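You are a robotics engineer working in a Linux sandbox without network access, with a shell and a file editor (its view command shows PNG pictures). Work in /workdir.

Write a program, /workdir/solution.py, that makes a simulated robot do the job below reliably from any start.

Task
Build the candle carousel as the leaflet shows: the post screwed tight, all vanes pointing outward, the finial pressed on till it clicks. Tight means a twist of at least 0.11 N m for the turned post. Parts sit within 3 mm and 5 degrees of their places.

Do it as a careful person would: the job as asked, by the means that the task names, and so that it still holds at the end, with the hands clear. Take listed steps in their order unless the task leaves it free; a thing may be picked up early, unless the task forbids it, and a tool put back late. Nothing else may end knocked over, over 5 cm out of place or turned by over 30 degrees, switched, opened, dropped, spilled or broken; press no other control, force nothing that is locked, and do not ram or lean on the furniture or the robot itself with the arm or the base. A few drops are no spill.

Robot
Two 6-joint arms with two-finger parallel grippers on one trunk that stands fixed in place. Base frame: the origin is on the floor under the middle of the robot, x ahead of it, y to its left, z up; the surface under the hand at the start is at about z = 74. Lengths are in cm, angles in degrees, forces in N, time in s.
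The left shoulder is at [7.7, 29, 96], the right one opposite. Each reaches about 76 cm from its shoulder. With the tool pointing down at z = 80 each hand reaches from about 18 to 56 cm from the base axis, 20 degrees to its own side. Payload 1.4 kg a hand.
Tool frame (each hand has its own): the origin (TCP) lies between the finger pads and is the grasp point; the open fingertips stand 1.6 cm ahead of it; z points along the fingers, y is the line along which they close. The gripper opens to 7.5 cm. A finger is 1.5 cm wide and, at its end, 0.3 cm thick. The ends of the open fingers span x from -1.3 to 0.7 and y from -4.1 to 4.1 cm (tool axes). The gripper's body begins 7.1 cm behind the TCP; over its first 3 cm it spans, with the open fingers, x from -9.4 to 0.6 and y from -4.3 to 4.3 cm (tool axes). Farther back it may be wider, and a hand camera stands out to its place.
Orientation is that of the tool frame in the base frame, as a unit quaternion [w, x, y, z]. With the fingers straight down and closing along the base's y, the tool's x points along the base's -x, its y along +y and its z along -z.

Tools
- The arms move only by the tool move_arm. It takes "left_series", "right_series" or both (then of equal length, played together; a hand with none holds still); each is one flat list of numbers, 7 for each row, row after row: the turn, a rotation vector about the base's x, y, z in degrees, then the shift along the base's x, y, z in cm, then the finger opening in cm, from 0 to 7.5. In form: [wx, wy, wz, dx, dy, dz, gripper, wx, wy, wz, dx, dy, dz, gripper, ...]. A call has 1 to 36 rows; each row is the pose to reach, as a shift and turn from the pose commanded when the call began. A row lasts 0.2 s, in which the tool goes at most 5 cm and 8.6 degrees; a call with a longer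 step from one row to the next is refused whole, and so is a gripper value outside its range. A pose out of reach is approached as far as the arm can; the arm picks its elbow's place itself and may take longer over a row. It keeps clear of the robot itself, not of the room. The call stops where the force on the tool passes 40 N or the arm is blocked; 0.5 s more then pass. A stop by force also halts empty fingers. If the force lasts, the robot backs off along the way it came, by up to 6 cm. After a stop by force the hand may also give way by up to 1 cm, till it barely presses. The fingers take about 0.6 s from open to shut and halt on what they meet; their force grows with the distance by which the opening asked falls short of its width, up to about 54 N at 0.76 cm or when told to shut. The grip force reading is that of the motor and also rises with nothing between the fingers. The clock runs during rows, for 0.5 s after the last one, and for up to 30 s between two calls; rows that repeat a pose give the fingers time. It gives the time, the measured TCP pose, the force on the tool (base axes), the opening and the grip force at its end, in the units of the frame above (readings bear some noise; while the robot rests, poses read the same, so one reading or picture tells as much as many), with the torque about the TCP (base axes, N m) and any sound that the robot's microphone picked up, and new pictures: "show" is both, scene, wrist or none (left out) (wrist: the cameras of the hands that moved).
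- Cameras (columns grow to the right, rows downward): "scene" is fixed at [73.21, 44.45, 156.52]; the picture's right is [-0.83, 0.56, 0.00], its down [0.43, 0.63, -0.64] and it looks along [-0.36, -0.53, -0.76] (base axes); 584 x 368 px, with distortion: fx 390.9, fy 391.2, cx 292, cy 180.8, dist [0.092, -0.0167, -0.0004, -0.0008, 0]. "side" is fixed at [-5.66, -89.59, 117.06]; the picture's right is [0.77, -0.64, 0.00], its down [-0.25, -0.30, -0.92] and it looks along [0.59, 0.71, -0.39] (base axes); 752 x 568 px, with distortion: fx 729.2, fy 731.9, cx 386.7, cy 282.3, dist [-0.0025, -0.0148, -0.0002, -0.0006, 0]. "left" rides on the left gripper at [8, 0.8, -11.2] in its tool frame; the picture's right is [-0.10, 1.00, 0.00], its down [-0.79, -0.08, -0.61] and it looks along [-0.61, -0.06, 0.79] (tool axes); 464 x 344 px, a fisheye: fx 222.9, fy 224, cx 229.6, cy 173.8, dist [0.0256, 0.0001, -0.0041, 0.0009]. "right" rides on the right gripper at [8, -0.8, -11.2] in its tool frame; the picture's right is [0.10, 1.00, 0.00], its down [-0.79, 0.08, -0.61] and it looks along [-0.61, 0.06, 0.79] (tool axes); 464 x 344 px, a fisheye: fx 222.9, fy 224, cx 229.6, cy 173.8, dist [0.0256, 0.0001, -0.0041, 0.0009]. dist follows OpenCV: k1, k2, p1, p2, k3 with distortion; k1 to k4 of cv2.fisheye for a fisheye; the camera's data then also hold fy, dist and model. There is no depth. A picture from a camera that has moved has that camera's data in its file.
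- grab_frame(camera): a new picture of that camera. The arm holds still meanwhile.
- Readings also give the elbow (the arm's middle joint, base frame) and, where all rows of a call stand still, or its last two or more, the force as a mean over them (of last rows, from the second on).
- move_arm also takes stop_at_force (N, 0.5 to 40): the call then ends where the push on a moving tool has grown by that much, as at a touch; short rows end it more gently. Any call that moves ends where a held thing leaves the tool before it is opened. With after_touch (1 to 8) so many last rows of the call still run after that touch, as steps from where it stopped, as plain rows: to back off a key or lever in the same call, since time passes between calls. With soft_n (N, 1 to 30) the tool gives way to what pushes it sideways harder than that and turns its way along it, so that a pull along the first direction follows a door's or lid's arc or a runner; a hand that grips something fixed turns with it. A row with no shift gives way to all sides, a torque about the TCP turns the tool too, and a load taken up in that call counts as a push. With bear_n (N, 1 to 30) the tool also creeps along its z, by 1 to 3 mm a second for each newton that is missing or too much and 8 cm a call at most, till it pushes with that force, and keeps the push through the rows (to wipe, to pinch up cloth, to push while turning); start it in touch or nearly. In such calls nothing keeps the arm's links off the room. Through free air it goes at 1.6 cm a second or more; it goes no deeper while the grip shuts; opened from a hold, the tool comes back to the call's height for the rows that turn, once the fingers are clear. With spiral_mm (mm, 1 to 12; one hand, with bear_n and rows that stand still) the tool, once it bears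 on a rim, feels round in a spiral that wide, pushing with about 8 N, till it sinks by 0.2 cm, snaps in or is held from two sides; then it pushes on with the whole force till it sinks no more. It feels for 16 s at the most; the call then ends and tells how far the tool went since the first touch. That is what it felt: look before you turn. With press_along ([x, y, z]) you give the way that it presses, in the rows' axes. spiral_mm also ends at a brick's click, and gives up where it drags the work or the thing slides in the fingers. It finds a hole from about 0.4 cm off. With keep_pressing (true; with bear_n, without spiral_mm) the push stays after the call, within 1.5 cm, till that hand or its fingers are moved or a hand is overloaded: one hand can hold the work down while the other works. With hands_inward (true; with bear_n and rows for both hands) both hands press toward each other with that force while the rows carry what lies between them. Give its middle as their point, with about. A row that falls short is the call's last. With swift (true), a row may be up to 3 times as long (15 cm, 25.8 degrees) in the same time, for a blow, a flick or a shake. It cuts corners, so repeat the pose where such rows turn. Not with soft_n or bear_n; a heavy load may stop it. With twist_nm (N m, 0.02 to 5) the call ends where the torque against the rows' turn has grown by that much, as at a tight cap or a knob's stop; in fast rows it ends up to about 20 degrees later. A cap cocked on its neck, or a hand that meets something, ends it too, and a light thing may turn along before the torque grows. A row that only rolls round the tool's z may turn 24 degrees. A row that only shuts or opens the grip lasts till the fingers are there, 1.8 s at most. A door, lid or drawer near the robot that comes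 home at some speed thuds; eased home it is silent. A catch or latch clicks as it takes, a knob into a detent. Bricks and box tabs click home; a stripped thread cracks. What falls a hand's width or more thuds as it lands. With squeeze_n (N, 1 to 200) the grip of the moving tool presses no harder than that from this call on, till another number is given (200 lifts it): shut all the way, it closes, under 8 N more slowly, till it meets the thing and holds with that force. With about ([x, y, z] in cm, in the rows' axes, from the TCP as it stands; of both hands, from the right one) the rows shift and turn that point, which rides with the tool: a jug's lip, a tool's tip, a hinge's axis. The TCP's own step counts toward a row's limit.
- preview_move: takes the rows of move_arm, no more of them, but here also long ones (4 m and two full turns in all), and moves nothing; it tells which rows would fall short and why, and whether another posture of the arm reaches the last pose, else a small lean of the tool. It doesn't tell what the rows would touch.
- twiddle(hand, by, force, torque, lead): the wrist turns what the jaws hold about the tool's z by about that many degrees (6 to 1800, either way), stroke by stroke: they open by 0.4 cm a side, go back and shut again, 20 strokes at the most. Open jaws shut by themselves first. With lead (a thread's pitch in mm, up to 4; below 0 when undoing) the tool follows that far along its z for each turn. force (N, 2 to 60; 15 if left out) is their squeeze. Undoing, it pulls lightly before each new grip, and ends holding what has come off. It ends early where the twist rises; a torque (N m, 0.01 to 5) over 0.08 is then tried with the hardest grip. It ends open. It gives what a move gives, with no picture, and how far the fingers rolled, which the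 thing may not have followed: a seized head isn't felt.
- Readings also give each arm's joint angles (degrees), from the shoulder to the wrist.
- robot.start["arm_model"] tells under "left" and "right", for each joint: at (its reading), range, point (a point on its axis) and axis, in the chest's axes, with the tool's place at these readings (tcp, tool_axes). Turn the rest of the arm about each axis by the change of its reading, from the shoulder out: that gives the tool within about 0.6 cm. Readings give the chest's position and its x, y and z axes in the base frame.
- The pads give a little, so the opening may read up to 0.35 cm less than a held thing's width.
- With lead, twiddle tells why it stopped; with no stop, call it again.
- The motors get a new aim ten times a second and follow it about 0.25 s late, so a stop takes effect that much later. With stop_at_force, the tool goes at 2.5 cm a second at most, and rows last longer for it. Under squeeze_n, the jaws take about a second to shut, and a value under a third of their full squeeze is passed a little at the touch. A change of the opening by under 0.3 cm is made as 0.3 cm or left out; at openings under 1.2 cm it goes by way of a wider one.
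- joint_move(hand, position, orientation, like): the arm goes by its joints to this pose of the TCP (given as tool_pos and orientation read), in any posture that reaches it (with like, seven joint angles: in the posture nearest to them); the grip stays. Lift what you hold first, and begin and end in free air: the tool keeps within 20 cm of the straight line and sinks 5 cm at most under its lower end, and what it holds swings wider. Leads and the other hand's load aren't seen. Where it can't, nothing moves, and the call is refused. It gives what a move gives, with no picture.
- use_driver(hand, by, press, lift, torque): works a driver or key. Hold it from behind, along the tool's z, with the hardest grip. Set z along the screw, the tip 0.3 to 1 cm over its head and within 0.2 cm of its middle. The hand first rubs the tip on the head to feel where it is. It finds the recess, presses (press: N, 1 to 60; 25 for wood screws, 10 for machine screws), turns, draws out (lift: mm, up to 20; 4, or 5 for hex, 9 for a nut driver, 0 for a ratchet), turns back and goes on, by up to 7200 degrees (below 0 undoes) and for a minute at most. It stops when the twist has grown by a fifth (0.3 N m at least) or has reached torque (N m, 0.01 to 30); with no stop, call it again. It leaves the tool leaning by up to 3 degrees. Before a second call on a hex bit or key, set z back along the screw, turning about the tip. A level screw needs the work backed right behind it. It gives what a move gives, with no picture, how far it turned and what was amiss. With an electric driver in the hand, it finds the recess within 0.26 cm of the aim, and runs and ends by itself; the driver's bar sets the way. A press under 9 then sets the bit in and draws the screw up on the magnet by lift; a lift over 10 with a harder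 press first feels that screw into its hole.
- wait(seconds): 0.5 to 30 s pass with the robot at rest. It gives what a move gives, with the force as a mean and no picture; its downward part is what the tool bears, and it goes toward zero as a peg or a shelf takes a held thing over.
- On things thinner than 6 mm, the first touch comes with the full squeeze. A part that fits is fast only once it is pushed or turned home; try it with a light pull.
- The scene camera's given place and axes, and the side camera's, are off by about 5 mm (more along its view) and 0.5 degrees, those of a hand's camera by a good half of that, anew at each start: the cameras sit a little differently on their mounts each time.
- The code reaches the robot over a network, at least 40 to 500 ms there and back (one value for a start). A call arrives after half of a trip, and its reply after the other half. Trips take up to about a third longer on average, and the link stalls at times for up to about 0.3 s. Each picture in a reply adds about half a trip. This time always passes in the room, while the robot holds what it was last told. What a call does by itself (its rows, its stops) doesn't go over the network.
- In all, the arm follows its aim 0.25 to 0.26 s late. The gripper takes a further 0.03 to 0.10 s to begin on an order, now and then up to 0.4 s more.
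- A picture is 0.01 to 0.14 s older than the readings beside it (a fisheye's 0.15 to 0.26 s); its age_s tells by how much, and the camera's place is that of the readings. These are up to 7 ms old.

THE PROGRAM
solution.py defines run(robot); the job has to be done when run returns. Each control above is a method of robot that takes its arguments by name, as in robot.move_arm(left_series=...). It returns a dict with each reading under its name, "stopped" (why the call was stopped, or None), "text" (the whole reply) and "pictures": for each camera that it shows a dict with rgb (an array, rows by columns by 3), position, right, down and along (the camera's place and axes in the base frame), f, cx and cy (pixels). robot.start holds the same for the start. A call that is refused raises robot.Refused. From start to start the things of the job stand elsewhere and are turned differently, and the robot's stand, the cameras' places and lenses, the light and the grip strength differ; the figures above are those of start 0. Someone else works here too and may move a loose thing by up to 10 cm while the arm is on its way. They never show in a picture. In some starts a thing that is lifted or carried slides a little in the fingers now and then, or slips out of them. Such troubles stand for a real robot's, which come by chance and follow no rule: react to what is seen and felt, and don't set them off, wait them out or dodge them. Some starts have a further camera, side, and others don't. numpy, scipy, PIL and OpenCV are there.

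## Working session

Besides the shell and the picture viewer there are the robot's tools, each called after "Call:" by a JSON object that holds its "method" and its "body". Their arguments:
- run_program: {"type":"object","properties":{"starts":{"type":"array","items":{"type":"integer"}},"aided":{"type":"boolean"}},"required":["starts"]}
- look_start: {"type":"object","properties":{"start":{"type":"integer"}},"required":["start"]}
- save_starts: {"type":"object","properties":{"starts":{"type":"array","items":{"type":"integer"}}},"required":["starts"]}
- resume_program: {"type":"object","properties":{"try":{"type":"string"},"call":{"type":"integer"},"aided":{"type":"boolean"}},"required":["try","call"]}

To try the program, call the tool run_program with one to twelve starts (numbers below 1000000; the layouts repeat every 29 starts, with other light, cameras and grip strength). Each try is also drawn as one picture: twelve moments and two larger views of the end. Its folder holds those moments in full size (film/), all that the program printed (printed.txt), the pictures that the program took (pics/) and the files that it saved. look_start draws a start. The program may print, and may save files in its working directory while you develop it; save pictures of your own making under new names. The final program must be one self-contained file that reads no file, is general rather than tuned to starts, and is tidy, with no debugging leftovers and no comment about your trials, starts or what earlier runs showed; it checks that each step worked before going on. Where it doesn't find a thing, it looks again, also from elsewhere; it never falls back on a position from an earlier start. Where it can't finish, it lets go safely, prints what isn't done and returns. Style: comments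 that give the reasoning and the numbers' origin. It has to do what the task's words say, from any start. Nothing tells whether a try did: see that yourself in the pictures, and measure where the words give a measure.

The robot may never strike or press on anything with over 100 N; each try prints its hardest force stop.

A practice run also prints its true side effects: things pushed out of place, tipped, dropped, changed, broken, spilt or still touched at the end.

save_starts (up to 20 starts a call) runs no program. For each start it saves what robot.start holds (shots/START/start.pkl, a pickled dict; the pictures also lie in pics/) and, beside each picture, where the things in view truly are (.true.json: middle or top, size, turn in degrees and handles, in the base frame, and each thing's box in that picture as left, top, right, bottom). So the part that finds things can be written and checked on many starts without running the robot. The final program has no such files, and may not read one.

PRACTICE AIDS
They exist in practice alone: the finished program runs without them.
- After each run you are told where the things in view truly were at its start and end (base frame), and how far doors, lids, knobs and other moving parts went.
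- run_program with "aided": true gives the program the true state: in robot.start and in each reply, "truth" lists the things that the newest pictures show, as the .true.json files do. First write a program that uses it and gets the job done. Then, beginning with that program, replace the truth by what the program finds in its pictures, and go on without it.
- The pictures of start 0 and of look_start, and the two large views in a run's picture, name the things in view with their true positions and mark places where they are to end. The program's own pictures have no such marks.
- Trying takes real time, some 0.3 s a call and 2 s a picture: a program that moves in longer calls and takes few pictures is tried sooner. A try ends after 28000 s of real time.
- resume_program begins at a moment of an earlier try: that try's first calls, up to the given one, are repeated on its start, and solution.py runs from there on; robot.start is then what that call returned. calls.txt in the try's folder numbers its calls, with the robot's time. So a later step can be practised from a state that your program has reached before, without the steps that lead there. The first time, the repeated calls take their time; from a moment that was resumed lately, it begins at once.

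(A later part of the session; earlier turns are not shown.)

Call:
{"method": "run_program", "body": {"starts": [2,3,4,5,8,10,11,12,14,15,17,20], "aided": true}}

```text
start 2: the program ran to its end; ended at 2253 s after 1120 calls; force stops 0; side effects: none; picture: runs/033_start2/film.png
truly, at the start (base frame, cm): round carousel base middle [49.4, -2.4, 75.5], turned -71.0 degrees; brass candle socket middle [52.7, 31.7, 75.6], turned 67.0 degrees; small red taper middle [45.4, 33.8, 78.0], turned -90.0 degrees; brass candle socket middle [50.7, 23.1, 75.6], turned 43.0 degrees; small red taper middle [45.4, 26.6, 78.0], turned -90.0 degrees; brass candle socket middle [28.6, 35.1, 75.6], turned 101.0 degrees; small red taper middle [45.4, 19.4, 78.0], turned -90.0 degrees; brass candle socket middle [32.8, 4.4, 75.6], turned 163.0 degrees; small red taper middle [45.4, 12.2, 78.0], turned -90.0 degrees; vane hub middle [57.2, -29.8, 76.4], turned 168.0 degrees; wooden vane middle [44.3, -23.2, 75.3], turned 35.0 degrees; wooden vane middle [29.8, -21.8, 75.3], turned 58.0 degrees; wooden vane middle [28.8, -10.2, 75.3], turned 149.0 degrees; wooden vane middle [46.4, -45.6, 75.3], turned 8.0 degrees; wooden vane middle [44.0, -36.9, 75.3], turned -153.0 degrees; wooden vane middle [62.4, -47.6, 75.3], turned -140.0 degrees
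truly, at the end (base frame, cm): round carousel base middle [36.6, -1.9, 75.5], turned -87.0 degrees; brass candle socket middle [42.0, -6.7, 76.3], turned 17.0 degrees; small red taper middle [31.3, 2.9, 79.6], turned -147.0 degrees; brass candle socket middle [41.4, 3.5, 76.3], turned -29.0 degrees; small red taper middle [41.4, 3.5, 79.6], turned -161.0 degrees; brass candle socket middle [31.2, 2.9, 76.3], turned 92.0 degrees; small red taper middle [42.0, -6.7, 79.6], turned -12.0 degrees; brass candle socket middle [31.9, -7.3, 76.3], turned 38.0 degrees; small red taper middle [31.9, -7.2, 79.6], turned 120.0 degrees; vane hub middle [36.6, -1.9, 92.4], turned 113.0 degrees; wooden vane middle [32.5, -7.5, 92.1], turned -127.0 degrees; wooden vane middle [39.4, -8.3, 92.1], turned -67.0 degrees; wooden vane middle [29.7, -1.1, 92.1], turned 173.0 degrees; wooden vane middle [33.8, 4.4, 92.1], turned 113.0 degrees; wooden vane middle [40.8, 3.6, 92.1], turned 53.0 degrees; wooden vane middle [43.5, -2.7, 92.1], turned -7.0 degrees
Setback: the socket is not where it was
Setback: the right arm has no free way
Setback: the vane is not where it was
END None calls 1120 cpu 245

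start 3: the program ran to its end; ended at 2465 s after 1431 calls; force stops 4, the hardest at 49 N; side effects: car finial is still touched; picture: runs/033_start3/film.png
truly, at the start (base frame, cm): round carousel base middle [52.6, -2.8, 75.5], turned -88.0 degrees; brass candle socket middle [61.5, 11.3, 75.6], turned -140.0 degrees; small red taper middle [50.4, 38.8, 78.0], turned -90.0 degrees; brass candle socket middle [63.2, 21.9, 75.6], turned -67.0 degrees; small red taper middle [50.4, 31.6, 78.0], turned -90.0 degrees; brass candle socket middle [37.1, 13.9, 75.6], turned -48.0 degrees; small red taper middle [50.4, 24.4, 78.0], turned -90.0 degrees; brass candle socket middle [32.3, 26.4, 75.6], turned 110.0 degrees; small red taper middle [50.4, 17.2, 78.0], turned -90.0 degrees; vane hub middle [52.9, -20.5, 76.4], turned -113.0 degrees; wooden vane middle [35.5, 2.5, 75.3], turned 4.0 degrees; wooden vane middle [59.7, -41.7, 75.3], turned 3.0 degrees; wooden vane middle [50.8, -35.1, 75.3], turned -166.0 degrees; wooden vane middle [33.7, -30.9, 75.3], turned -51.0 degrees; wooden vane middle [44.6, -57.9, 75.3], turned -150.0 degrees; wooden vane middle [45.2, -42.5, 76.4], turned 0.0 degrees
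truly, at the end (base frame, cm): round carousel base middle [38.9, 2.2, 75.5], turned -87.0 degrees; brass candle socket middle [33.6, 7.0, 76.3], turned -179.0 degrees; small red taper middle [44.2, -2.6, 79.6], turned -162.0 degrees; brass candle socket middle [34.1, -3.1, 76.3], turned 8.0 degrees; small red taper middle [33.6, 7.0, 79.6], turned -148.0 degrees; brass candle socket middle [44.2, -2.7, 76.3], turned -72.0 degrees; small red taper middle [34.1, -3.1, 79.6], turned 107.0 degrees; brass candle socket middle [43.8, 7.5, 76.3], turned 73.0 degrees; small red taper middle [43.8, 7.5, 79.6], turned -162.0 degrees; vane hub middle [38.9, 2.2, 92.4], turned 11.0 degrees; wooden vane middle [45.7, 3.5, 92.1], turned 11.0 degrees; wooden vane middle [34.4, 7.5, 92.1], turned 131.0 degrees; wooden vane middle [43.4, -3.1, 92.1], turned -49.0 degrees; wooden vane middle [41.2, 8.8, 92.1], turned 71.0 degrees; wooden vane middle [36.7, -4.4, 92.1], turned -109.0 degrees; wooden vane middle [32.1, 0.9, 92.1], turned -169.0 degrees
Setback: the left arm was stopped: stopped in row 8 (left hand): the force on the tool passed its limit at 48 N (the readings are from after the stop); the commanded pose is now the measured one
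Setback: the left arm was stopped: stopped in row 7 (left hand): the force on the tool passed its limit at 48 N (the readings are from after the stop); the commanded pose is now the measured one
Setback: the left arm can't reach that far
Setback: the left arm can't reach that far
Setback: the vane is not where it was
Setback: the right arm fell short of its goal
Setback: the finial is not where it was
CRASH None], low, high, least)
                   ~~~~~~~~~~^^^^^^^^^^^^^^^^^^^^^^^^^^^^^^^^^^^^^^^^^^^^^^^^^^^^^^^^^^^^^^^^^^^^^^^^^^^^^^^^^^^^^^^^
  File "solution.py", line 1154, in find_parts
    for pose in list(seats.get(kind, ())) * usual + carving.guesses(kind, 3 * missing(kind) + 5, usual):
                                                    ~~~~~~~~~~~~~~~^^^^^^^^^^^^^^^^^^^^^^^^^^^^^^^^^^^^
  File "solution.py", line 1034, in guesses
    lift = seeds[:, 2] - TABLE + marks[at:at + 100, :, 2].min(1)[:, None]
           ~~~~~^^^^^^
IndexError: index 2 is out of bounds for axis 1 with size 0

start 4: the program ran to its end; ended at 2708 s after 1337 calls; force stops 0; side effects: none; picture: runs/033_start4/film.png
truly, at the start (base frame, cm): round carousel base middle [54.3, 4.8, 75.5], turned 24.0 degrees; brass candle socket middle [37.6, 23.3, 75.7], turned 11.0 degrees; small red taper middle [50.4, 43.8, 78.0], turned -90.0 degrees; brass candle socket middle [34.8, 50.2, 75.6], turned -40.0 degrees; small red taper middle [50.4, 36.6, 78.0], turned -90.0 degrees; brass candle socket middle [70.0, 40.4, 75.6], turned -117.0 degrees; small red taper middle [50.4, 29.4, 78.0], turned -90.0 degrees; brass candle socket middle [71.1, 19.8, 75.6], turned -78.0 degrees; small red taper middle [50.4, 22.2, 78.0], turned -90.0 degrees; vane hub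 middle [59.0, -16.3, 76.4], turned -81.0 degrees; wooden vane middle [45.2, -11.5, 76.4], turned 0.0 degrees; wooden vane middle [34.5, -12.9, 75.3], turned 103.0 degrees; wooden vane middle [34.7, 5.8, 75.3], turned 31.0 degrees; wooden vane middle [43.3, -44.5, 75.3], turned -30.0 degrees; wooden vane middle [58.5, -38.1, 75.3], turned -48.0 degrees; wooden vane middle [34.3, -26.0, 75.3], turned 86.0 degrees
truly, at the end (base frame, cm): round carousel base middle [40.9, 7.0, 75.5], turned 44.0 degrees; brass candle socket middle [41.1, 14.2, 76.3], turned 50.0 degrees; small red taper middle [41.1, 14.2, 79.6], turned -152.0 degrees; brass candle socket middle [48.2, 6.9, 76.3], turned -70.0 degrees; small red taper middle [48.2, 6.9, 79.6], turned -120.0 degrees; brass candle socket middle [33.8, 7.1, 76.3], turned -100.0 degrees; small red taper middle [40.8, -0.2, 79.6], turned 62.0 degrees; brass candle socket middle [40.8, -0.2, 76.3], turned -13.0 degrees; small red taper middle [33.8, 7.1, 79.6], turned 61.0 degrees; vane hub middle [41.0, 7.0, 92.4], turned 176.0 degrees; wooden vane middle [34.1, 7.5, 92.1], turned 176.0 degrees; wooden vane middle [37.9, 13.2, 92.1], turned 116.0 degrees; wooden vane middle [47.9, 6.6, 92.1], turned -4.0 degrees; wooden vane middle [37.1, 1.2, 92.1], turned -124.0 degrees; wooden vane middle [44.1, 0.8, 92.1], turned -64.0 degrees; wooden vane middle [44.8, 12.8, 92.1], turned 56.0 degrees
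Setback: the left arm was stopped: stopped in row 18 (left hand): the held thing left the tool; the commanded pose is now the measured one
Setback: the right arm fell short of its goal
Setback: the right arm fell short of its goal
Setback: the right arm fell short of its goal
Setback: the right arm fell short of its goal
Setback: the right arm fell short of its goal
Setback: the right arm was stopped: out of reach
Setback: the taper doesn't sit in its place
Setback: no way was found to take the vane
Setback: the vane is not where it was
END None calls 1337 cpu 232

start 5: the program ran to its end; ended at 2701 s after 1314 calls; force stops 2, the hardest at 50 N; side effects: none; picture: runs/033_start5/film.png
truly, at the start (base frame, cm): round carousel base middle [42.8, -12.8, 75.5], turned -89.0 degrees; brass candle socket middle [47.8, 0.7, 75.6], turned 93.0 degrees; small red taper middle [50.4, 28.8, 78.0], turned -90.0 degrees; brass candle socket middle [49.1, 37.3, 75.6], turned 27.0 degrees; small red taper middle [50.4, 21.6, 78.0], turned -90.0 degrees; brass candle socket middle [57.6, -4.6, 75.6], turned 90.0 degrees; small red taper middle [50.4, 14.4, 78.0], turned -90.0 degrees; brass candle socket middle [34.9, 8.7, 75.6], turned 36.0 degrees; small red taper middle [50.4, 7.2, 78.0], turned -90.0 degrees; vane hub middle [60.8, 4.5, 76.4], turned -19.0 degrees; wooden vane middle [34.4, -45.7, 75.3], turned -155.0 degrees; wooden vane middle [45.2, -31.7, 76.4], turned 0.0 degrees; wooden vane middle [45.2, -36.9, 76.4], turned 0.0 degrees; wooden vane middle [65.3, -17.0, 75.3], turned -12.0 degrees; wooden vane middle [70.7, -35.6, 75.3], turned -83.0 degrees; wooden vane middle [51.0, -54.7, 75.3], turned -79.0 degrees
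truly, at the end (base frame, cm): round carousel base middle [41.1, -7.2, 75.5], turned -115.0 degrees; brass candle socket middle [38.7, -0.5, 76.3], turned 58.0 degrees; small red taper middle [50.4, 28.8, 78.0], turned -90.0 degrees; brass candle socket middle [45.3, 14.0, 75.6], turned -87.0 degrees; small red taper middle [50.4, 21.6, 78.0], turned -90.0 degrees; brass candle socket middle [43.5, -14.0, 76.3], turned 129.0 degrees; small red taper middle [50.4, 14.4, 78.0], turned -90.0 degrees; brass candle socket middle [47.9, -4.8, 76.3], turned 66.0 degrees; small red taper middle [50.4, 7.2, 78.0], turned -90.0 degrees; vane hub middle [60.8, 4.5, 76.4], turned -19.0 degrees; wooden vane middle [34.4, -45.7, 75.3], turned -155.0 degrees; wooden vane middle [45.2, -31.7, 76.4], turned 0.0 degrees; wooden vane middle [45.2, -36.9, 76.4], turned 0.0 degrees; wooden vane middle [65.3, -17.0, 75.3], turned -12.0 degrees; wooden vane middle [70.7, -35.6, 75.3], turned -83.0 degrees; wooden vane middle [51.0, -54.7, 75.3], turned -79.0 degrees
Setback: the post can't be brought to its place as it is held
Setback: the right arm was stopped: stopped in row 4 (right hand): the held thing left the tool; the commanded pose is now the measured one
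Setback: the left arm fell short of its goal
Setback: the right arm was stopped: out of reach
Setback: the left arm fell short of its goal
Setback: the left arm was stopped: stopped in row 7 (left hand): the force on the tool passed its limit at 48 N (the readings are from after the stop); the commanded pose is now the measured one
Setback: the base is not where it was
Setback: the socket is not where it was
Setback: not found: socket
Setback: the left arm was stopped: stopped in row 20 (left hand): the held thing left the tool; the commanded pose is now the measured one
Setback: the right arm fell short of its goal
Setback: the right arm fell short of its goal
Setback: the right arm fell short of its goal
Setback: the right arm fell short of its goal
Setback: the right arm fell short of its goal
Setback: the right arm fell short of its goal
Setback: the right arm was stopped: out of reach
Setback: the base is not where it was
Setback: no way was found to take the socket
Setback: no way was found to take the socket
Setback: no way was found to take the socket
Setback: no way was found to take the socket
Setback: no way was found to take the socket
Setback: no way was found to take the socket
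Setback: no way was found to take the socket
END no way was found to take the socket calls 1314 cpu 375

start 8: the program ran to its end; ended at 2187 s after 1078 calls; force stops 0; side effects: none; picture: runs/033_start8/film.png
truly, at the start (base frame, cm): round carousel base middle [66.9, 26.3, 75.5], turned -5.0 degrees; brass candle socket middle [40.4, 14.7, 75.6], turned 141.0 degrees; small red taper middle [50.4, 43.8, 78.0], turned -90.0 degrees; brass candle socket middle [37.6, 37.5, 75.7], turned -100.0 degrees; small red taper middle [50.4, 36.6, 78.0], turned -90.0 degrees; brass candle socket middle [35.2, 45.3, 75.6], turned 138.0 degrees; small red taper middle [50.4, 29.4, 78.0], turned -90.0 degrees; brass candle socket middle [68.3, 41.1, 75.6], turned -54.0 degrees; small red taper middle [50.4, 22.2, 78.0], turned -90.0 degrees; vane hub middle [55.0, 1.5, 76.4], turned -171.0 degrees; wooden vane middle [41.5, 0.9, 75.3], turned -22.0 degrees; wooden vane middle [61.2, -14.0, 75.3], turned 160.0 degrees; wooden vane middle [45.2, -21.9, 76.4], turned 0.0 degrees; wooden vane middle [35.3, -27.4, 75.3], turned -66.0 degrees; wooden vane middle [55.3, -32.8, 75.3], turned -126.0 degrees; wooden vane middle [35.1, -15.5, 75.3], turned -134.0 degrees
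truly, at the end (base frame, cm): round carousel base middle [40.1, 7.9, 75.5], turned -75.0 degrees; brass candle socket middle [36.5, 1.7, 76.3], turned 8.0 degrees; small red taper middle [36.5, 1.7, 79.6], turned 89.0 degrees; brass candle socket middle [43.7, 14.1, 76.3], turned -94.0 degrees; small red taper middle [43.7, 14.1, 79.6], turned -165.0 degrees; brass candle socket middle [46.4, 4.3, 76.3], turned 85.0 degrees; small red taper middle [33.9, 11.5, 79.6], turned -105.0 degrees; brass candle socket middle [33.9, 11.5, 76.3], turned -105.0 degrees; small red taper middle [46.4, 4.3, 79.6], turned -135.0 degrees; vane hub middle [40.1, 7.9, 92.4], turned 47.0 degrees; wooden vane middle [38.1, 14.5, 92.1], turned 107.0 degrees; wooden vane middle [46.9, 6.4, 92.1], turned -13.0 degrees; wooden vane middle [42.2, 1.2, 92.1], turned -73.0 degrees; wooden vane middle [33.4, 9.5, 92.1], turned 167.0 degrees; wooden vane middle [35.4, 2.8, 92.1], turned -133.0 degrees; wooden vane middle [44.9, 13.0, 92.1], turned 47.0 degrees
Setback: the vane can't be brought to its place as it is held
Setback: the right arm was stopped: out of reach
Setback: the right arm can't reach that far
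Setback: the right arm was stopped: out of reach
Setback: the vane is not where it was
END None calls 1078 cpu 183

start 10: the program ran to its end; ended at 2500 s after 1279 calls; force stops 8, the hardest at 80 N; side effects: none; picture: runs/033_start10/film.png
truly, at the start (base frame, cm): round carousel base middle [49.4, -2.6, 75.5], turned -107.0 degrees; brass candle socket middle [65.5, 31.9, 75.6], turned 43.0 degrees; small red taper middle [55.4, 33.8, 78.0], turned -90.0 degrees; brass candle socket middle [41.9, 42.8, 75.6], turned -115.0 degrees; small red taper middle [55.4, 26.6, 78.0], turned -90.0 degrees; brass candle socket middle [66.2, 20.8, 75.6], turned -111.0 degrees; small red taper middle [55.4, 19.4, 78.0], turned -90.0 degrees; brass candle socket middle [49.9, 13.7, 75.8], turned -145.0 degrees; small red taper middle [55.4, 12.2, 78.0], turned -90.0 degrees; vane hub middle [64.4, -53.8, 76.4], turned 176.0 degrees; wooden vane middle [40.8, -49.8, 75.3], turned -86.0 degrees; wooden vane middle [37.6, -24.3, 75.3], turned 73.0 degrees; wooden vane middle [57.4, -26.7, 75.3], turned -84.0 degrees; wooden vane middle [50.2, -37.1, 76.4], turned 0.0 degrees; wooden vane middle [62.7, -28.7, 75.3], turned 101.0 degrees; wooden vane middle [50.8, -58.1, 75.3], turned -151.0 degrees
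truly, at the end (base frame, cm): round carousel base middle [39.7, -10.7, 75.5], turned -81.0 degrees; brass candle socket middle [43.8, -4.8, 76.3], turned 9.0 degrees; small red taper middle [55.4, 33.8, 78.0], turned -90.0 degrees; brass candle socket middle [52.0, 42.2, 75.7], turned -115.0 degrees; small red taper middle [55.4, 26.6, 78.0], turned -90.0 degrees; brass candle socket middle [42.2, -29.2, 75.6], turned -82.0 degrees; small red taper middle [55.4, 19.4, 78.0], turned -90.0 degrees; brass candle socket middle [33.8, -6.5, 76.3], turned -174.0 degrees; small red taper middle [55.4, 12.2, 78.0], turned -90.0 degrees; vane hub middle [64.4, -53.8, 76.4], turned 176.0 degrees; wooden vane middle [40.8, -49.8, 75.3], turned -86.0 degrees; wooden vane middle [42.9, -65.9, 75.3], turned -39.0 degrees; wooden vane middle [57.4, -26.7, 75.3], turned -84.0 degrees; wooden vane middle [50.2, -37.1, 76.4], turned 0.0 degrees; wooden vane middle [62.7, -28.7, 75.3], turned 101.0 degrees; wooden vane middle [50.8, -58.1, 75.3], turned -151.0 degrees
Setback: the socket is not where it was
Setback: the left arm was stopped: stopped in row 10 (left hand): the force on the tool passed its limit at 43 N (the readings are from after the stop); the commanded pose is now the measured one
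Setback: the socket doesn't sit in its place
Setback: the right arm was stopped: stopped in row 3 (right hand): the force on the tool passed its limit at 80 N (the readings are from after the stop); the commanded pose is now the measured one
Setback: the left arm fell short of its goal
Setback: the right arm was stopped: stopped in row 4 (right hand): the force on the tool passed its limit at 52 N (the readings are from after the stop); the commanded pose is now the measured one
Setback: the right arm was stopped: stopped in row 3 (right hand): the force on the tool passed its limit at 57 N (the readings are from after the stop); the commanded pose is now the measured one
Setback: the socket is not where it was
Setback: the left arm fell short of its goal
Setback: the left arm fell short of its goal
Setback: the left arm fell short of its goal
Setback: the left arm fell short of its goal
Setback: the left arm fell short of its goal
Setback: the left arm fell short of its goal
Setback: the left arm fell short of its goal
END the left arm fell short of its goal calls 1279 cpu 357

start 11: the program did not end by itself; ended at 117 s after 46 calls; force stops 0; side effects: none; picture: runs/033_start11/film.png
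truly, at the start (base frame, cm): round carousel base middle [56.9, -7.6, 75.5], turned -88.0 degrees; brass candle socket middle [60.9, 19.4, 75.6], turned -9.0 degrees; small red taper middle [50.4, 28.8, 78.0], turned -90.0 degrees; brass candle socket middle [59.8, 7.9, 75.6], turned -139.0 degrees; small red taper middle [50.4, 21.6, 78.0], turned -90.0 degrees; brass candle socket middle [38.4, -4.0, 75.6], turned 149.0 degrees; small red taper middle [50.4, 14.4, 78.0], turned -90.0 degrees; brass candle socket middle [37.7, 2.7, 75.6], turned -73.0 degrees; small red taper middle [50.4, 7.2, 78.0], turned -90.0 degrees; vane hub middle [61.1, -29.1, 76.4], turned -84.0 degrees; wooden vane middle [58.7, -40.2, 75.3], turned -43.0 degrees; wooden vane middle [45.6, -50.0, 74.8], turned 73.0 degrees; wooden vane middle [37.6, -25.4, 75.3], turned -121.0 degrees; wooden vane middle [34.4, -54.1, 75.3], turned -168.0 degrees; wooden vane middle [52.3, -64.6, 75.3], turned -176.0 degrees; wooden vane middle [70.6, -54.3, 75.3], turned -100.0 degrees
truly, at the end (base frame, cm): round carousel base middle [56.9, -7.6, 75.5], turned -88.0 degrees; brass candle socket middle [60.9, 19.4, 75.6], turned -9.0 degrees; small red taper middle [50.4, 28.8, 78.0], turned -90.0 degrees; brass candle socket middle [59.8, 7.9, 75.6], turned -139.0 degrees; small red taper middle [50.4, 21.6, 78.0], turned -90.0 degrees; brass candle socket middle [38.4, -4.0, 75.6], turned 149.0 degrees; small red taper middle [50.4, 14.4, 78.0], turned -90.0 degrees; brass candle socket middle [37.7, 2.7, 75.6], turned -73.0 degrees; small red taper middle [50.4, 7.2, 78.0], turned -90.0 degrees; vane hub middle [61.1, -29.1, 76.4], turned -84.0 degrees; wooden vane middle [58.7, -40.2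, 75.3], turned -43.0 degrees; wooden vane middle [45.6, -50.0, 74.8], turned 73.0 degrees; wooden vane middle [37.6, -25.4, 75.3], turned -121.0 degrees; wooden vane middle [34.4, -54.1, 75.3], turned -168.0 degrees; wooden vane middle [52.3, -64.6, 75.3], turned -176.0 degrees; wooden vane middle [70.6, -54.3, 75.3], turned -100.0 degrees

start 12: the program ran to its end; ended at 2224 s after 1299 calls; force stops 9, the hardest at 61 N; side effects: none; picture: runs/033_start12/film.png
truly, at the start (base frame, cm): round carousel base middle [59.1, -0.5, 75.5], turned -90.0 degrees; brass candle socket middle [63.9, 30.8, 75.6], turned -136.0 degrees; small red taper middle [55.4, 33.8, 78.0], turned -90.0 degrees; brass candle socket middle [63.0, 18.2, 75.6], turned 41.0 degrees; small red taper middle [55.4, 26.6, 78.0], turned -90.0 degrees; brass candle socket middle [38.6, 18.9, 75.6], turned -18.0 degrees; small red taper middle [55.4, 19.4, 78.0], turned -90.0 degrees; brass candle socket middle [49.8, 33.7, 75.8], turned 65.0 degrees; small red taper middle [55.4, 12.2, 78.0], turned -90.0 degrees; vane hub middle [62.9, -23.8, 76.4], turned -77.0 degrees; wooden vane middle [43.9, -14.0, 75.3], turned 12.0 degrees; wooden vane middle [41.0, -41.0, 75.3], turned -119.0 degrees; wooden vane middle [43.0, -27.4, 75.0], turned -98.0 degrees; wooden vane middle [49.3, -40.1, 75.2], turned 88.0 degrees; wooden vane middle [66.7, -43.6, 75.3], turned -17.0 degrees; wooden vane middle [47.7, -52.7, 75.3], turned 129.0 degrees
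truly, at the end (base frame, cm): round carousel base middle [41.9, -10.5, 75.5], turned -152.0 degrees; brass candle socket middle [52.3, 45.8, 75.7], turned 144.0 degrees; small red taper middle [55.4, 33.8, 78.0], turned -90.0 degrees; brass candle socket middle [39.5, 15.7, 75.6], turned 118.0 degrees; small red taper middle [55.4, 26.6, 78.0], turned -90.0 degrees; brass candle socket middle [38.4, 9.5, 75.7], turned -10.0 degrees; small red taper middle [55.4, 19.4, 78.0], turned -90.0 degrees; brass candle socket middle [38.6, 27.9, 75.6], turned 179.0 degrees; small red taper middle [55.4, 12.2, 78.0], turned -90.0 degrees; vane hub middle [62.9, -23.8, 76.4], turned -77.0 degrees; wooden vane middle [43.3, 45.0, 75.3], turned 38.0 degrees; wooden vane middle [41.0, -41.0, 75.3], turned -119.0 degrees; wooden vane middle [43.0, -27.4, 75.0], turned -98.0 degrees; wooden vane middle [49.3, -40.1, 75.2], turned 88.0 degrees; wooden vane middle [66.7, -43.6, 75.3], turned -17.0 degrees; wooden vane middle [47.7, -52.7, 75.3], turned 129.0 degrees
Setback: the left arm can't reach that far
Setback: the left arm was stopped: stopped in row 8 (left hand): the force on the tool passed its limit at 59 N (the readings are from after the stop); the commanded pose is now the measured one
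Setback: the socket is not where it was
Setback: the socket is not where it was
Setback: the left arm was stopped: stopped in row 7 (left hand): the force on the tool passed its limit at 49 N (the readings are from after the stop); the commanded pose is now the measured one
Setback: the left arm was stopped: stopped in row 7 (left hand): the force on the tool passed its limit at 50 N (the readings are from after the stop); the commanded pose is now the measured one
Setback: the socket is not where it was
Setback: the socket is not where it was
Setback: the right arm fell short of its goal
Setback: the right arm fell short of its goal
Setback: the right arm fell short of its goal
Setback: the right arm fell short of its goal
Setback: the right arm fell short of its goal
Setback: the left arm was stopped: out of reach
Setback: the right arm fell short of its goal
Setback: the left arm was stopped: stopped in row 3 (left hand): the force on the tool passed its limit at 47 N (the readings are from after the stop); the commanded pose is now the measured one
Setback: the right arm fell short of its goal
Setback: the right arm fell short of its goal
Setback: the right arm fell short of its goal
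Setback: the right arm fell short of its goal
Setback: the right arm fell short of its goal
Setback: the right arm fell short of its goal
END the right arm fell short of its goal calls 1299 cpu 332

start 14: the program ran to its end; ended at 1458 s after 732 calls; force stops 5, the hardest at 62 N; side effects: none; picture: runs/033_start14/film.png
truly, at the start (base frame, cm): round carousel base middle [61.1, 0.0, 75.5], turned -85.0 degrees; brass candle socket middle [40.9, 50.0, 75.6], turned 70.0 degrees; small red taper middle [55.4, 38.8, 78.0], turned -90.0 degrees; brass candle socket middle [64.3, 37.8, 75.6], turned -100.0 degrees; small red taper middle [55.4, 31.6, 78.0], turned -90.0 degrees; brass candle socket middle [76.7, 23.8, 75.6], turned -54.0 degrees; small red taper middle [55.4, 24.4, 78.0], turned -90.0 degrees; brass candle socket middle [40.4, 16.5, 75.6], turned -38.0 degrees; small red taper middle [55.4, 17.2, 78.0], turned -90.0 degrees; vane hub middle [67.1, -19.1, 76.4], turned -33.0 degrees; wooden vane middle [38.6, -8.9, 75.3], turned -109.0 degrees; wooden vane middle [63.9, -50.0, 75.3], turned -91.0 degrees; wooden vane middle [37.9, -28.7, 75.3], turned 101.0 degrees; wooden vane middle [41.1, -53.0, 75.3], turned -170.0 degrees; wooden vane middle [53.4, -48.0, 75.3], turned -27.0 degrees; wooden vane middle [58.9, -36.8, 75.3], turned 138.0 degrees
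truly, at the end (base frame, cm): round carousel base middle [42.3, 3.6, 75.5], turned -55.0 degrees; brass candle socket middle [44.4, 58.1, 75.6], turned 158.0 degrees; small red taper middle [55.4, 38.8, 78.0], turned -90.0 degrees; brass candle socket middle [43.5, 10.7, 76.3], turned -173.0 degrees; small red taper middle [55.4, 31.6, 78.0], turned -90.0 degrees; brass candle socket middle [41.0, -3.5, 76.3], turned -75.0 degrees; small red taper middle [55.4, 24.4, 78.0], turned -90.0 degrees; brass candle socket middle [49.4, 2.3, 76.3], turned -9.0 degrees; small red taper middle [55.4, 17.2, 78.0], turned -90.0 degrees; vane hub middle [67.1, -19.1, 76.4], turned -33.0 degrees; wooden vane middle [39.9, -45.8, 75.3], turned -60.0 degrees; wooden vane middle [63.9, -50.0, 75.3], turned -91.0 degrees; wooden vane middle [37.9, -28.7, 75.3], turned 101.0 degrees; wooden vane middle [41.1, -53.0, 75.3], turned -170.0 degrees; wooden vane middle [53.4, -48.0, 75.3], turned -27.0 degrees; wooden vane middle [58.9, -36.8, 75.3], turned 138.0 degrees
Setback: the left arm was stopped: stopped in row 9 (left hand): the held thing left the tool; the commanded pose is now the measured one
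Setback: the right arm fell short of its goal
Setback: the right arm fell short of its goal
Setback: the right arm fell short of its goal
Setback: the right arm fell short of its goal
Setback: the right arm fell short of its goal
Setback: the socket is not where it was
Setback: the right arm fell short of its goal
Setback: the socket is not where it was
Setback: the right arm was stopped: stopped in row 4 (right hand): the force on the tool passed its limit at 60 N (the readings are from after the stop); the commanded pose is now the measured one
Setback: the right arm was stopped: stopped in row 6 (right hand): the force on the tool passed its limit at 57 N (the readings are from after the stop); the commanded pose is now the measured one
Setback: the left arm was stopped: out of reach
Setback: the left arm was stopped: out of reach
Setback: the left arm was stopped: out of reach
Setback: the left arm was stopped: out of reach
Setback: the left arm was stopped: out of reach
Setback: the left arm was stopped: out of reach
Setback: the left arm was stopped: out of reach
END the left arm was stopped: out of reach calls 732 cpu 129

start 15: the program ran to its end; ended at 2246 s after 1302 calls; force stops 0; side effects: none; picture: runs/033_start15/film.png
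truly, at the start (base frame, cm): round carousel base middle [70.4, 2.0, 75.5], turned 115.0 degrees; brass candle socket middle [34.5, 11.1, 75.6], turned 60.0 degrees; small red taper middle [50.4, 28.8, 78.0], turned -90.0 degrees; brass candle socket middle [37.3, 17.7, 75.6], turned 167.0 degrees; small red taper middle [50.4, 21.6, 78.0], turned -90.0 degrees; brass candle socket middle [35.2, 31.1, 75.6], turned -149.0 degrees; small red taper middle [50.4, 14.4, 78.0], turned -90.0 degrees; brass candle socket middle [57.4, -14.5, 75.6], turned 84.0 degrees; small red taper middle [50.4, 7.2, 78.0], turned -90.0 degrees; vane hub middle [60.8, -39.4, 76.4], turned 8.0 degrees; wooden vane middle [38.9, -22.8, 75.3], turned -162.0 degrees; wooden vane middle [53.4, -27.7, 75.3], turned -155.0 degrees; wooden vane middle [40.1, -2.3, 75.3], turned -164.0 degrees; wooden vane middle [44.6, -47.4, 75.8], turned 117.0 degrees; wooden vane middle [33.6, -43.7, 75.3], turned 64.0 degrees; wooden vane middle [52.6, -63.4, 75.3], turned -70.0 degrees
truly, at the end (base frame, cm): round carousel base middle [39.5, -7.2, 75.5], turned 88.0 degrees; brass candle socket middle [44.5, -12.5, 76.3], turned 100.0 degrees; small red taper middle [34.6, -1.9, 79.6], turned -121.0 degrees; brass candle socket middle [34.3, -12.1, 76.3], turned -150.0 degrees; small red taper middle [34.3, -12.1, 79.6], turned 117.0 degrees; brass candle socket middle [34.6, -1.9, 76.3], turned -175.0 degrees; small red taper middle [44.5, -12.5, 79.6], turned -47.0 degrees; brass candle socket middle [44.8, -2.2, 76.3], turned -161.0 degrees; small red taper middle [44.7, -2.2, 79.6], turned -132.0 degrees; vane hub middle [39.5, -7.1, 92.4], turned -130.0 degrees; wooden vane middle [46.4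, -8.4, 92.1], turned -10.0 degrees; wooden vane middle [37.2, -0.6, 92.1], turned 110.0 degrees; wooden vane middle [35.0, -12.5, 92.1], turned -130.0 degrees; wooden vane middle [44.0, -1.8, 92.1], turned 50.0 degrees; wooden vane middle [41.9, -13.7, 92.1], turned -70.0 degrees; wooden vane middle [32.7, -5.9, 92.1], turned 170.0 degrees
Setback: the right arm can't reach that far
Setback: the socket is not where it was
END None calls 1302 cpu 226

start 17: the program ran to its end; ended at 2309 s after 1093 calls; force stops 0; side effects: none; picture: runs/033_start17/film.png
truly, at the start (base frame, cm): round carousel base middle [44.1, -18.6, 75.5], turned 9.0 degrees; brass candle socket middle [55.8, 0.0, 75.6], turned 166.0 degrees; small red taper middle [45.4, 23.8, 78.0], turned -90.0 degrees; brass candle socket middle [42.2, 32.8, 75.6], turned -23.0 degrees; small red taper middle [45.4, 16.6, 78.0], turned -90.0 degrees; brass candle socket middle [57.3, 12.5, 75.6], turned 75.0 degrees; small red taper middle [45.4, 9.4, 78.0], turned -90.0 degrees; brass candle socket middle [29.4, 17.6, 75.6], turned -154.0 degrees; small red taper middle [45.4, 2.2, 78.0], turned -90.0 degrees; vane hub middle [58.4, -59.2, 76.4], turned -80.0 degrees; wooden vane middle [33.6, -47.8, 75.3], turned -90.0 degrees; wooden vane middle [46.1, -37.5, 75.3], turned 79.0 degrees; wooden vane middle [29.9, -23.1, 75.3], turned -111.0 degrees; wooden vane middle [56.7, -38.6, 75.3], turned 176.0 degrees; wooden vane middle [32.2, -66.8, 75.3], turned -157.0 degrees; wooden vane middle [56.0, -70.3, 75.3], turned 179.0 degrees
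truly, at the end (base frame, cm): round carousel base middle [35.7, -11.0, 75.5], turned 10.0 degrees; brass candle socket middle [41.6, -15.1, 76.3], turned -122.0 degrees; small red taper middle [39.8, -5.1, 79.6], turned -125.0 degrees; brass candle socket middle [31.6, -16.9, 76.3], turned 75.0 degrees; small red taper middle [41.6, -15.2, 79.6], turned -50.0 degrees; brass candle socket middle [39.8, -5.1, 76.3], turned 72.0 degrees; small red taper middle [29.8, -6.8, 79.6], turned 54.0 degrees; brass candle socket middle [29.8, -6.8, 76.3], turned -154.0 degrees; small red taper middle [31.6, -16.9, 79.6], turned -94.0 degrees; vane hub middle [35.7, -10.9, 92.4], turned 167.0 degrees; wooden vane middle [33.6, -4.3, 92.1], turned 107.0 degrees; wooden vane middle [28.9, -9.4, 92.1], turned 167.0 degrees; wooden vane middle [40.4, -5.8, 92.1], turned 47.0 degrees; wooden vane middle [31.0, -16.1, 92.1], turned -133.0 degrees; wooden vane middle [37.7, -17.6, 92.1], turned -73.0 degrees; wooden vane middle [42.4, -12.4, 92.1], turned -13.0 degrees
Setback: the post can't be brought to its place as it is held
Setback: the socket is not where it was
END None calls 1093 cpu 176

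start 20: the program ran to its end; ended at 2535 s after 1365 calls; force stops 0; side effects: none; picture: runs/033_start20/film.png
truly, at the start (base frame, cm): round carousel base middle [47.4, -4.4, 75.5], turned -98.0 degrees; brass candle socket middle [66.3, 27.7, 75.6], turned 168.0 degrees; small red taper middle [50.4, 33.8, 78.0], turned -90.0 degrees; brass candle socket middle [69.4, 7.0, 75.6], turned -34.0 degrees; small red taper middle [50.4, 26.6, 78.0], turned -90.0 degrees; brass candle socket middle [32.4, -2.5, 75.6], turned 59.0 degrees; small red taper middle [50.4, 19.4, 78.0], turned -90.0 degrees; brass candle socket middle [58.4, 25.0, 75.6], turned 118.0 degrees; small red taper middle [50.4, 12.2, 78.0], turned -90.0 degrees; vane hub middle [61.3, -27.3, 76.4], turned 13.0 degrees; wooden vane middle [63.0, -42.4, 75.3], turned -113.0 degrees; wooden vane middle [45.2, -26.7, 76.4], turned 0.0 degrees; wooden vane middle [48.9, -31.6, 75.3], turned 9.0 degrees; wooden vane middle [46.7, -47.3, 75.3], turned -119.0 degrees; wooden vane middle [34.3, -27.5, 75.3], turned 105.0 degrees; wooden vane middle [34.5, -48.2, 75.3], turned -178.0 degrees
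truly, at the end (base frame, cm): round carousel base middle [43.3, -8.4, 75.5], turned -93.0 degrees; brass candle socket middle [38.4, -3.1, 76.3], turned 147.0 degrees; small red taper middle [48.7, -3.6, 79.6], turned -152.0 degrees; brass candle socket middle [38.0, -13.3, 76.3], turned -46.0 degrees; small red taper middle [38.4, -3.1, 79.6], turned -57.0 degrees; brass candle socket middle [48.1, -13.8, 76.3], turned 77.0 degrees; small red taper middle [38.0, -13.3, 79.6], turned -124.0 degrees; brass candle socket middle [48.7, -3.6, 76.3], turned 118.0 degrees; small red taper middle [48.1, -13.8, 79.6], turned -32.0 degrees; vane hub middle [43.3, -8.4, 92.4], turned -80.0 degrees; wooden vane middle [49.8, -10.8, 92.1], turned -20.0 degrees; wooden vane middle [44.5, -15.2, 92.1], turned -80.0 degrees; wooden vane middle [38.0, -12.8, 92.1], turned -140.0 degrees; wooden vane middle [42.1, -1.6, 92.1], turned 100.0 degrees; wooden vane middle [36.8, -6.0, 92.1], turned 160.0 degrees; wooden vane middle [48.6, -4.0, 92.1], turned 40.0 degrees
Setback: the socket is not where it was
Setback: the left arm was stopped: out of reach
Setback: the vane is not where it was
END None calls 1365 cpu 271
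```

```bash
cd /workdir
cp -r src /workdir/v/src033; tail -5 runs/033_start11/trace.txt | cut -c1-250; ls runs/033_start11; tail -3 runs/033_start11/printed.txt; tail -3 runs/033_start11/calls.txt | cut -c1-200; sed -n 140,285p src/60_cell.py
```

```text
calls.txt
film
film.png
pics
printed.txt
solution.py
44 112.8 s grab_frame
45 117.3 s move_arm
46 117.4 s grab_frame
        ends = np.array([start, goal])
        end_room = self.room(arm, ends, scene, load=load) - 0.1

        def leg(a, b):
            q = a + np.linspace(0, 1, int(np.abs(b - a) @ SWEEP / 1.5) + 2)[:, None] * (b - a)
            room = self.room(arm, q, scene, load=load)
            need = np.minimum((end_room + 0.12 * np.abs(q[:, None] - ends) @ SWEEP).min(1), berth)
            return (q, room) if (room >= need).all() else None

        def free(q):
            q = np.clip(q[spare_range(q) > -15], *PLAN_RANGE)
            return q[self.room(arm, q, scene, load=load) > berth] if len(q) else q

        def way_out(q):
            """Small steps from a tight place toward more room and height."""
            steps = [q]
            for _ in range(14):
                near = np.clip(self.random.normal(steps[-1], 0.45 / SWEEP, (70, 6)), *PLAN_RANGE)
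                room = self.room(arm, near, scene, load=load)
                steps.append(near[np.argmax(room + 0.1 * arm.frames(near)[-1][:, 2, 3])])
                if room.max() > 2.5:
                    break
            return steps[1:]

        T = arm.frames(ends)[-1]
        vias = [arm.solve(shift(z=z) @ T @ shift(z=-back)) for z, back in ((4, 0), (9, 0), (15, 0), (0, 5), (6, 7))]
        vias = np.vstack(vias + [ends - [0, lift, 0, 0, 0, 0] for lift in (10, 22, 35)] + [arm.trail])
        nodes, legs = ends, {}
        for stage in range(4):      # straight, then by the likely places, then by more and more drawn ones
            if stage == 1:
                nodes = np.vstack([nodes, free(np.vstack([vias, REST]))])
            elif stage:
                outs = way_out(start) + way_out(goal)
                drawn = self.random.normal(self.random.choice(np.vstack([vias, ends, ends]), 70 * stage - 80), 12 * berth)
                nodes = np.vstack([nodes, outs, free(drawn)])
            tight = 1 / (np.maximum(self.room(arm, nodes, scene, load=load), 0) + 0.3)  # long legs from there seldom work
            cost = cdist(nodes * SWEEP, nodes * SWEEP) * (0.3 + np.maximum.outer(tight, tight)) + 2
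            for _ in range(40):
                for pair in (pair for pair, found in legs.items() if found is None):
                    cost[pair] = 0
                came_from, chain = dijkstra(cost, indices=0, return_predecessors=True)[1], [1]
                while chain[0] > 0:
                    chain.insert(0, came_from[chain[0]])
                if chain[0] < 0:
                    break
                for pair in zip(chain, chain[1:]):
                    if pair not in legs:
                        legs[pair] = leg(*nodes[list(pair)])
                    if legs[pair] is None:
                        break
                else:
                    return self.paced(*(np.concatenate([legs[p][k] for p in zip(chain, chain[1:])]) for k in (0, 1)), load)
        return None

    @staticmethod
    def paced(q, room, load):
        """Rows along a way: the lagging joints cut corners, so they are short where room is scarce."""
        gone = np.r_[0, np.cumsum(np.abs(np.diff(q, axis=0)) @ SWEEP + 1e-9)]
        stride = np.minimum(0.8 + 2.0 * np.maximum(ndimage.minimum_filter1d(room, 7), 0), 7 if load is None else 5)
        stride = np.minimum(stride, np.minimum(2 + gone, 0.8 + 0.6 * (gone[-1] - gone)))
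        rows = np.r_[0, np.cumsum(np.diff(gone) / stride[1:])]
        at = np.linspace(0, rows[-1], int(rows[-1]) + 2)[1:]
        return np.stack([np.interp(at, rows, angles) for angles in q.T], -1)

    def travel(self, arm, goal, but=()):
        """Go to these joint angles by a free way. Tells whether there was one."""
        scene = self.obstacles(arm, but)
        for berth in (BERTH, BERTH / 3):
            path = self.route(arm, goal, scene, berth)
            if path is not None:
                break
        else:
            return False
        arm.trail = path[::-2][:8]
        self.follow(arm, path)
        if np.abs(arm.joints - goal) @ SWEEP > 6:
            raise Failed(f"the {arm.name} arm fell short of its goal")
        return True

    def rest(self, arm):
        if np.abs(arm.joints - REST) @ SWEEP > 5 and not self.travel(arm, REST):
            raise Failed(f"the {arm.name} arm has no free way back")

    # ----- looking -----

    def snap(self, arm):
        picture = self.robot.grab_frame(camera=arm.name)["pictures"][arm.name]
        return View(picture, arm, self.other(arm))

    def in_sight(self, cameras, points):
        """What each camera pose tells of each point, if that lies where the hand leaves the picture free."""
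        P = moved(inverse(cameras), points)
        uv = self.lens.project(P)
        across, down = np.moveaxis((uv - self.lens.centre) / self.lens.focal, -1, 0)
        free = self.lens.framed(P, uv, 30) & ((down < -0.15) | (np.abs(across) > 0.62 + 0.7 * down))
        return tells_of(points - cameras[:, None, :3, 3]) * free[..., None, None]

    def viewpoint(self, arm, points, known, distance, unhidden=None, shun=()):
        """Move the arm's camera to where it adds most to what is known of the points.

        known holds an information matrix for each point and is brought up to date. With unhidden,
        solids, a point counts only where these leave it in sight; such looks are hard to come by,
        so the picture's sides are tried too, and the best are refined. shun is kept clear of."""
        draw, scene = self.random.uniform, Solids.join([self.obstacles(arm), *shun])
        floor = known + 0.02 * np.eye(3)

        def sees(cameras):
            if unhidden is None:
                return np.ones((len(cameras), len(points)))
            return np.reshape([~unhidden.hide(points, eye) for eye in cameras[:, :3, 3]], (-1, len(points)))

        def drawn(count, across, down):
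            eyes = (shift(*points[self.random.integers(len(points), size=700)].T) @ turn(Z, draw(0, 360, 700))
                    @ turn(Y, draw(5, 82, 700)) @ shift(z=draw(*distance, 700)) @ turn(X, 180))
            chance = sees(eyes).mean(1) ** 2 + 1e-9
            eyes = eyes[self.random.choice(len(eyes), count, p=chance / chance.sum())] @ turn(Z, draw(0, 360, count))
            return arm.solve(eyes @ turn(Y, draw(*across, count)) @ turn(X, draw(*down, count)) @ inverse(arm.camera))

        def ranked(joints, most):
            joints = joints[spare_range(joints) > 0][:most]
            if len(joints):
                joints = joints[self.room(arm, joints, scene, load=self.load(arm)) > 2.2]
            cameras = arm.frames(joints)[-1] @ arm.camera
            tells = self.in_sight(cameras, points) * sees(cameras)[..., None, None]
            gain = (np.linalg.slogdet(floor + tells)[1] - np.linalg.slogdet(floor)[1]).sum(1)
            worth = (gain * (1 - 0.0012 * np.abs(joints - arm.joints) @ SWEEP)
                     * (norm(cameras[:, :3, 3] - points.mean(0)) > distance[0]))
            return [(worth[k], joints[k], tells[k]) for k in np.argsort(-worth)[:8] if worth[k] > 0]

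        if unhidden is None:
            best = ranked(drawn(4000, (-22, 22), (-32, -12)), 400)
        else:
            best = []
            for _ in range(3):
                best = best or ranked(drawn(16000, (-56, 56), (-34, 16)), 1500)
            for spread_by in (7, 4) if best else ():
                near = np.repeat([joints for _, joints, _ in best], 200 // len(best), 0)
                best = sorted(best + ranked(self.random.normal(near, spread_by), 200), key=lambda b: -b[0])[:8]
        for _, joints, tells in best:
            if self.travel(arm, joints):
                known += tells
                return True
        return Falsetail: cannot open 'runs/033_start11/trace.txt' for reading: No such file or directory
```

```bash
cd /workdir && for s in 3 5 10 12 14; do echo "== $s"; grep -n "FAILURE" runs/033_start$s/trace.txt | sed 's/(the readings.*one//; s/; the commanded pose is now the measured one//; s/ < step < work//; s/the force on the tool passed its limit/F/; s/the \(left\|right\) arm was stopped: stopped//' | cut -c1-170 | head -14; done
```

```text
== 3
245:[479 795s] FAILURE Stopped(' in row 8 (left hand): F at 48 N ') send < follow < glide < enter < fit
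315:[588 954s] FAILURE Stopped(' in row 7 (left hand): F at 48 N ') send < follow < glide < enter < fit
328:[609 1004s] FAILURE Failed("the left arm can't reach that far") glide < pick < fetch < fit
332:[611 1007s] FAILURE Failed("the left arm can't reach that far") glide < pick < fetch < fit
583:[1022 1633s] FAILURE Lost('the vane is not where it was') pick < fetch < fit
586:[1048 1692s] FAILURE Failed('the right arm fell short of its goal') travel < viewpoint < sweep < inspect
765:[1392 2174s] FAILURE Lost('the finial is not where it was') expect < measure < enter < fit
778:[1431 2419s] FAILURE IndexError('index 2 is out of bounds for axis 1 with size 0') guesses < find_parts < make_out < search < recover < inspect < finish
== 5
29:[93 319s] FAILURE Failed("the post can't be brought to its place as it is held") best_of < put_down < fetch < fit
63:[162 425s] FAILURE Stopped(' in row 4 (right hand): the held thing left the tool') send < follow < travel < reach < enter < fit
76:[262 605s] FAILURE Failed('the left arm fell short of its goal') travel < viewpoint < sweep < inspect
162:[443 849s] FAILURE Stopped('the right arm was stopped: out of reach') send < set_grip < let_go < screw < tighten
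164:[452 860s] FAILURE Failed('the left arm fell short of its goal') travel < viewpoint < sweep < inspect
243:[601 1041s] FAILURE Stopped(' in row 7 (left hand): F at 48 N ') send < follow < glide < enter < fit
314:[720 1206s] FAILURE Lost('the base is not where it was') expect < measure < enter < fit
349:[791 1334s] FAILURE Lost('the socket is not where it was') pick < fetch < fit
368:[907 1665s] FAILURE Failed('not found: socket') recover
370:[908 1673s] FAILURE Stopped(' in row 20 (left hand): the held thing left the tool') send < follow < travel < viewpoint < sweep < search < recover
375:[933 1708s] FAILURE Failed('the right arm fell short of its goal') travel < viewpoint < sweep < search < recover
376:[938 1716s] FAILURE Failed('the right arm fell short of its goal') travel < viewpoint < sweep < search < recover
383:[985 1811s] FAILURE Failed('the right arm fell short of its goal') travel < viewpoint < sweep < inspect
384:[988 1814s] FAILURE Failed('the right arm fell short of its goal') travel < viewpoint < sweep < inspect
== 10
218:[436 894s] FAILURE Lost('the socket is not where it was') expect < measure < enter < fit
300:[567 1126s] FAILURE Stopped(' in row 10 (left hand): F at 43 N ') send < follow < glide < enter < fit
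357:[677 1347s] FAILURE Failed("the socket doesn't sit in its place") leave < fit
430:[799 1497s] FAILURE Stopped(' in row 3 (right hand): F at 80 N ') send < follow < glide < enter < fit
444:[826 1562s] FAILURE Failed('the left arm fell short of its goal') travel < reach < pick < fetch < fit
516:[947 1797s] FAILURE Stopped(' in row 4 (right hand): F at 52 N ') send < follow < glide < enter < fit
591:[1074 2090s] FAILURE Stopped(' in row 3 (right hand): F at 57 N ') send < follow < glide < enter < fit
606:[1108 2179s] FAILURE Lost('the socket is not where it was') expect < put_down < set_down
607:[1115 2214s] FAILURE Failed('the left arm fell short of its goal') travel < viewpoint < sweep < search < recover
620:[1188 2365s] FAILURE Failed('the left arm fell short of its goal') travel < viewpoint < sweep < search < recover
621:[1194 2377s] FAILURE Failed('the left arm fell short of its goal') travel < viewpoint < sweep < search < recover
622:[1199 2384s] FAILURE Failed('the left arm fell short of its goal') travel < viewpoint < sweep < search < recover
626:[1222 2415s] FAILURE Failed('the left arm fell short of its goal') travel < viewpoint < sweep < search < recover
627:[1231 2427s] FAILURE Failed('the left arm fell short of its goal') travel < viewpoint < sweep < search < recover
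== 12
169:[348 754s] FAILURE Failed("the left arm can't reach that far") glide < enter < fit
235:[457 884s] FAILURE Stopped(' in row 8 (left hand): F at 59 N ') send < follow < glide < enter < fit
243:[472 920s] FAILURE Lost('the socket is not where it was') expect < put_down < set_down
249:[484 955s] FAILURE Lost('the socket is not where it was') expect < put_down < set_down
333:[611 1158s] FAILURE Stopped(' in row 7 (left hand): F at 49 N ') send < follow < glide < enter < fit
404:[722 1319s] FAILURE Stopped(' in row 7 (left hand): F at 50 N ') send < follow < glide < enter < fit
487:[857 1507s] FAILURE Lost('the socket is not where it was') expect < measure < enter < fit
569:[981 1723s] FAILURE Lost('the socket is not where it was') expect < measure < enter < fit
572:[989 1746s] FAILURE Failed('the right arm fell short of its goal') travel < viewpoint < sweep < inspect
573:[993 1752s] FAILURE Failed('the right arm fell short of its goal') travel < viewpoint < sweep < inspect
574:[997 1760s] FAILURE Failed('the right arm fell short of its goal') travel < viewpoint < sweep < inspect
575:[1000 1764s] FAILURE Failed('the right arm fell short of its goal') travel < viewpoint < sweep < inspect
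576:[1003 1770s] FAILURE Failed('the right arm fell short of its goal') travel < viewpoint < sweep < inspect
678:[1125 1995s] FAILURE Stopped('the left arm was stopped: out of reach') send < follow < glide < enter < fit
== 14
139:[305 619s] FAILURE Stopped(' in row 9 (left hand): the held thing left the tool') send < follow < travel < reach < enter < fit
141:[318 634s] FAILURE Failed('the right arm fell short of its goal') travel < viewpoint < sweep < search < recover
142:[325 643s] FAILURE Failed('the right arm fell short of its goal') travel < viewpoint < sweep < search < recover
143:[336 653s] FAILURE Failed('the right arm fell short of its goal') travel < viewpoint < sweep < search < recover
144:[339 657s] FAILURE Failed('the right arm fell short of its goal') travel < viewpoint < sweep < search < recover
145:[350 668s] FAILURE Failed('the right arm fell short of its goal') travel < viewpoint < sweep < search < recover
171:[401 741s] FAILURE Lost('the socket is not where it was') expect < pick < fetch < fit
172:[412 756s] FAILURE Failed('the right arm fell short of its goal') travel < viewpoint < sweep < search < recover
180:[438 799s] FAILURE Lost('the socket is not where it was') pick < fetch < fit
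266:[589 1024s] FAILURE Stopped(' in row 4 (right hand): F at 60 N ') send < follow < glide < enter < fit
337:[709 1214s] FAILURE Stopped(' in row 6 (right hand): F at 57 N ') send < follow < glide < enter < fit
339:[711 1217s] FAILURE Stopped('the left arm was stopped: out of reach') send < follow < glide < let_go < regroup < work
341:[713 1221s] FAILURE Stopped('the left arm was stopped: out of reach') send < follow < glide < let_go < regroup < work
343:[715 1223s] FAILURE Stopped('the left arm was stopped: out of reach') send < follow < glide < let_go < regroup < work
```

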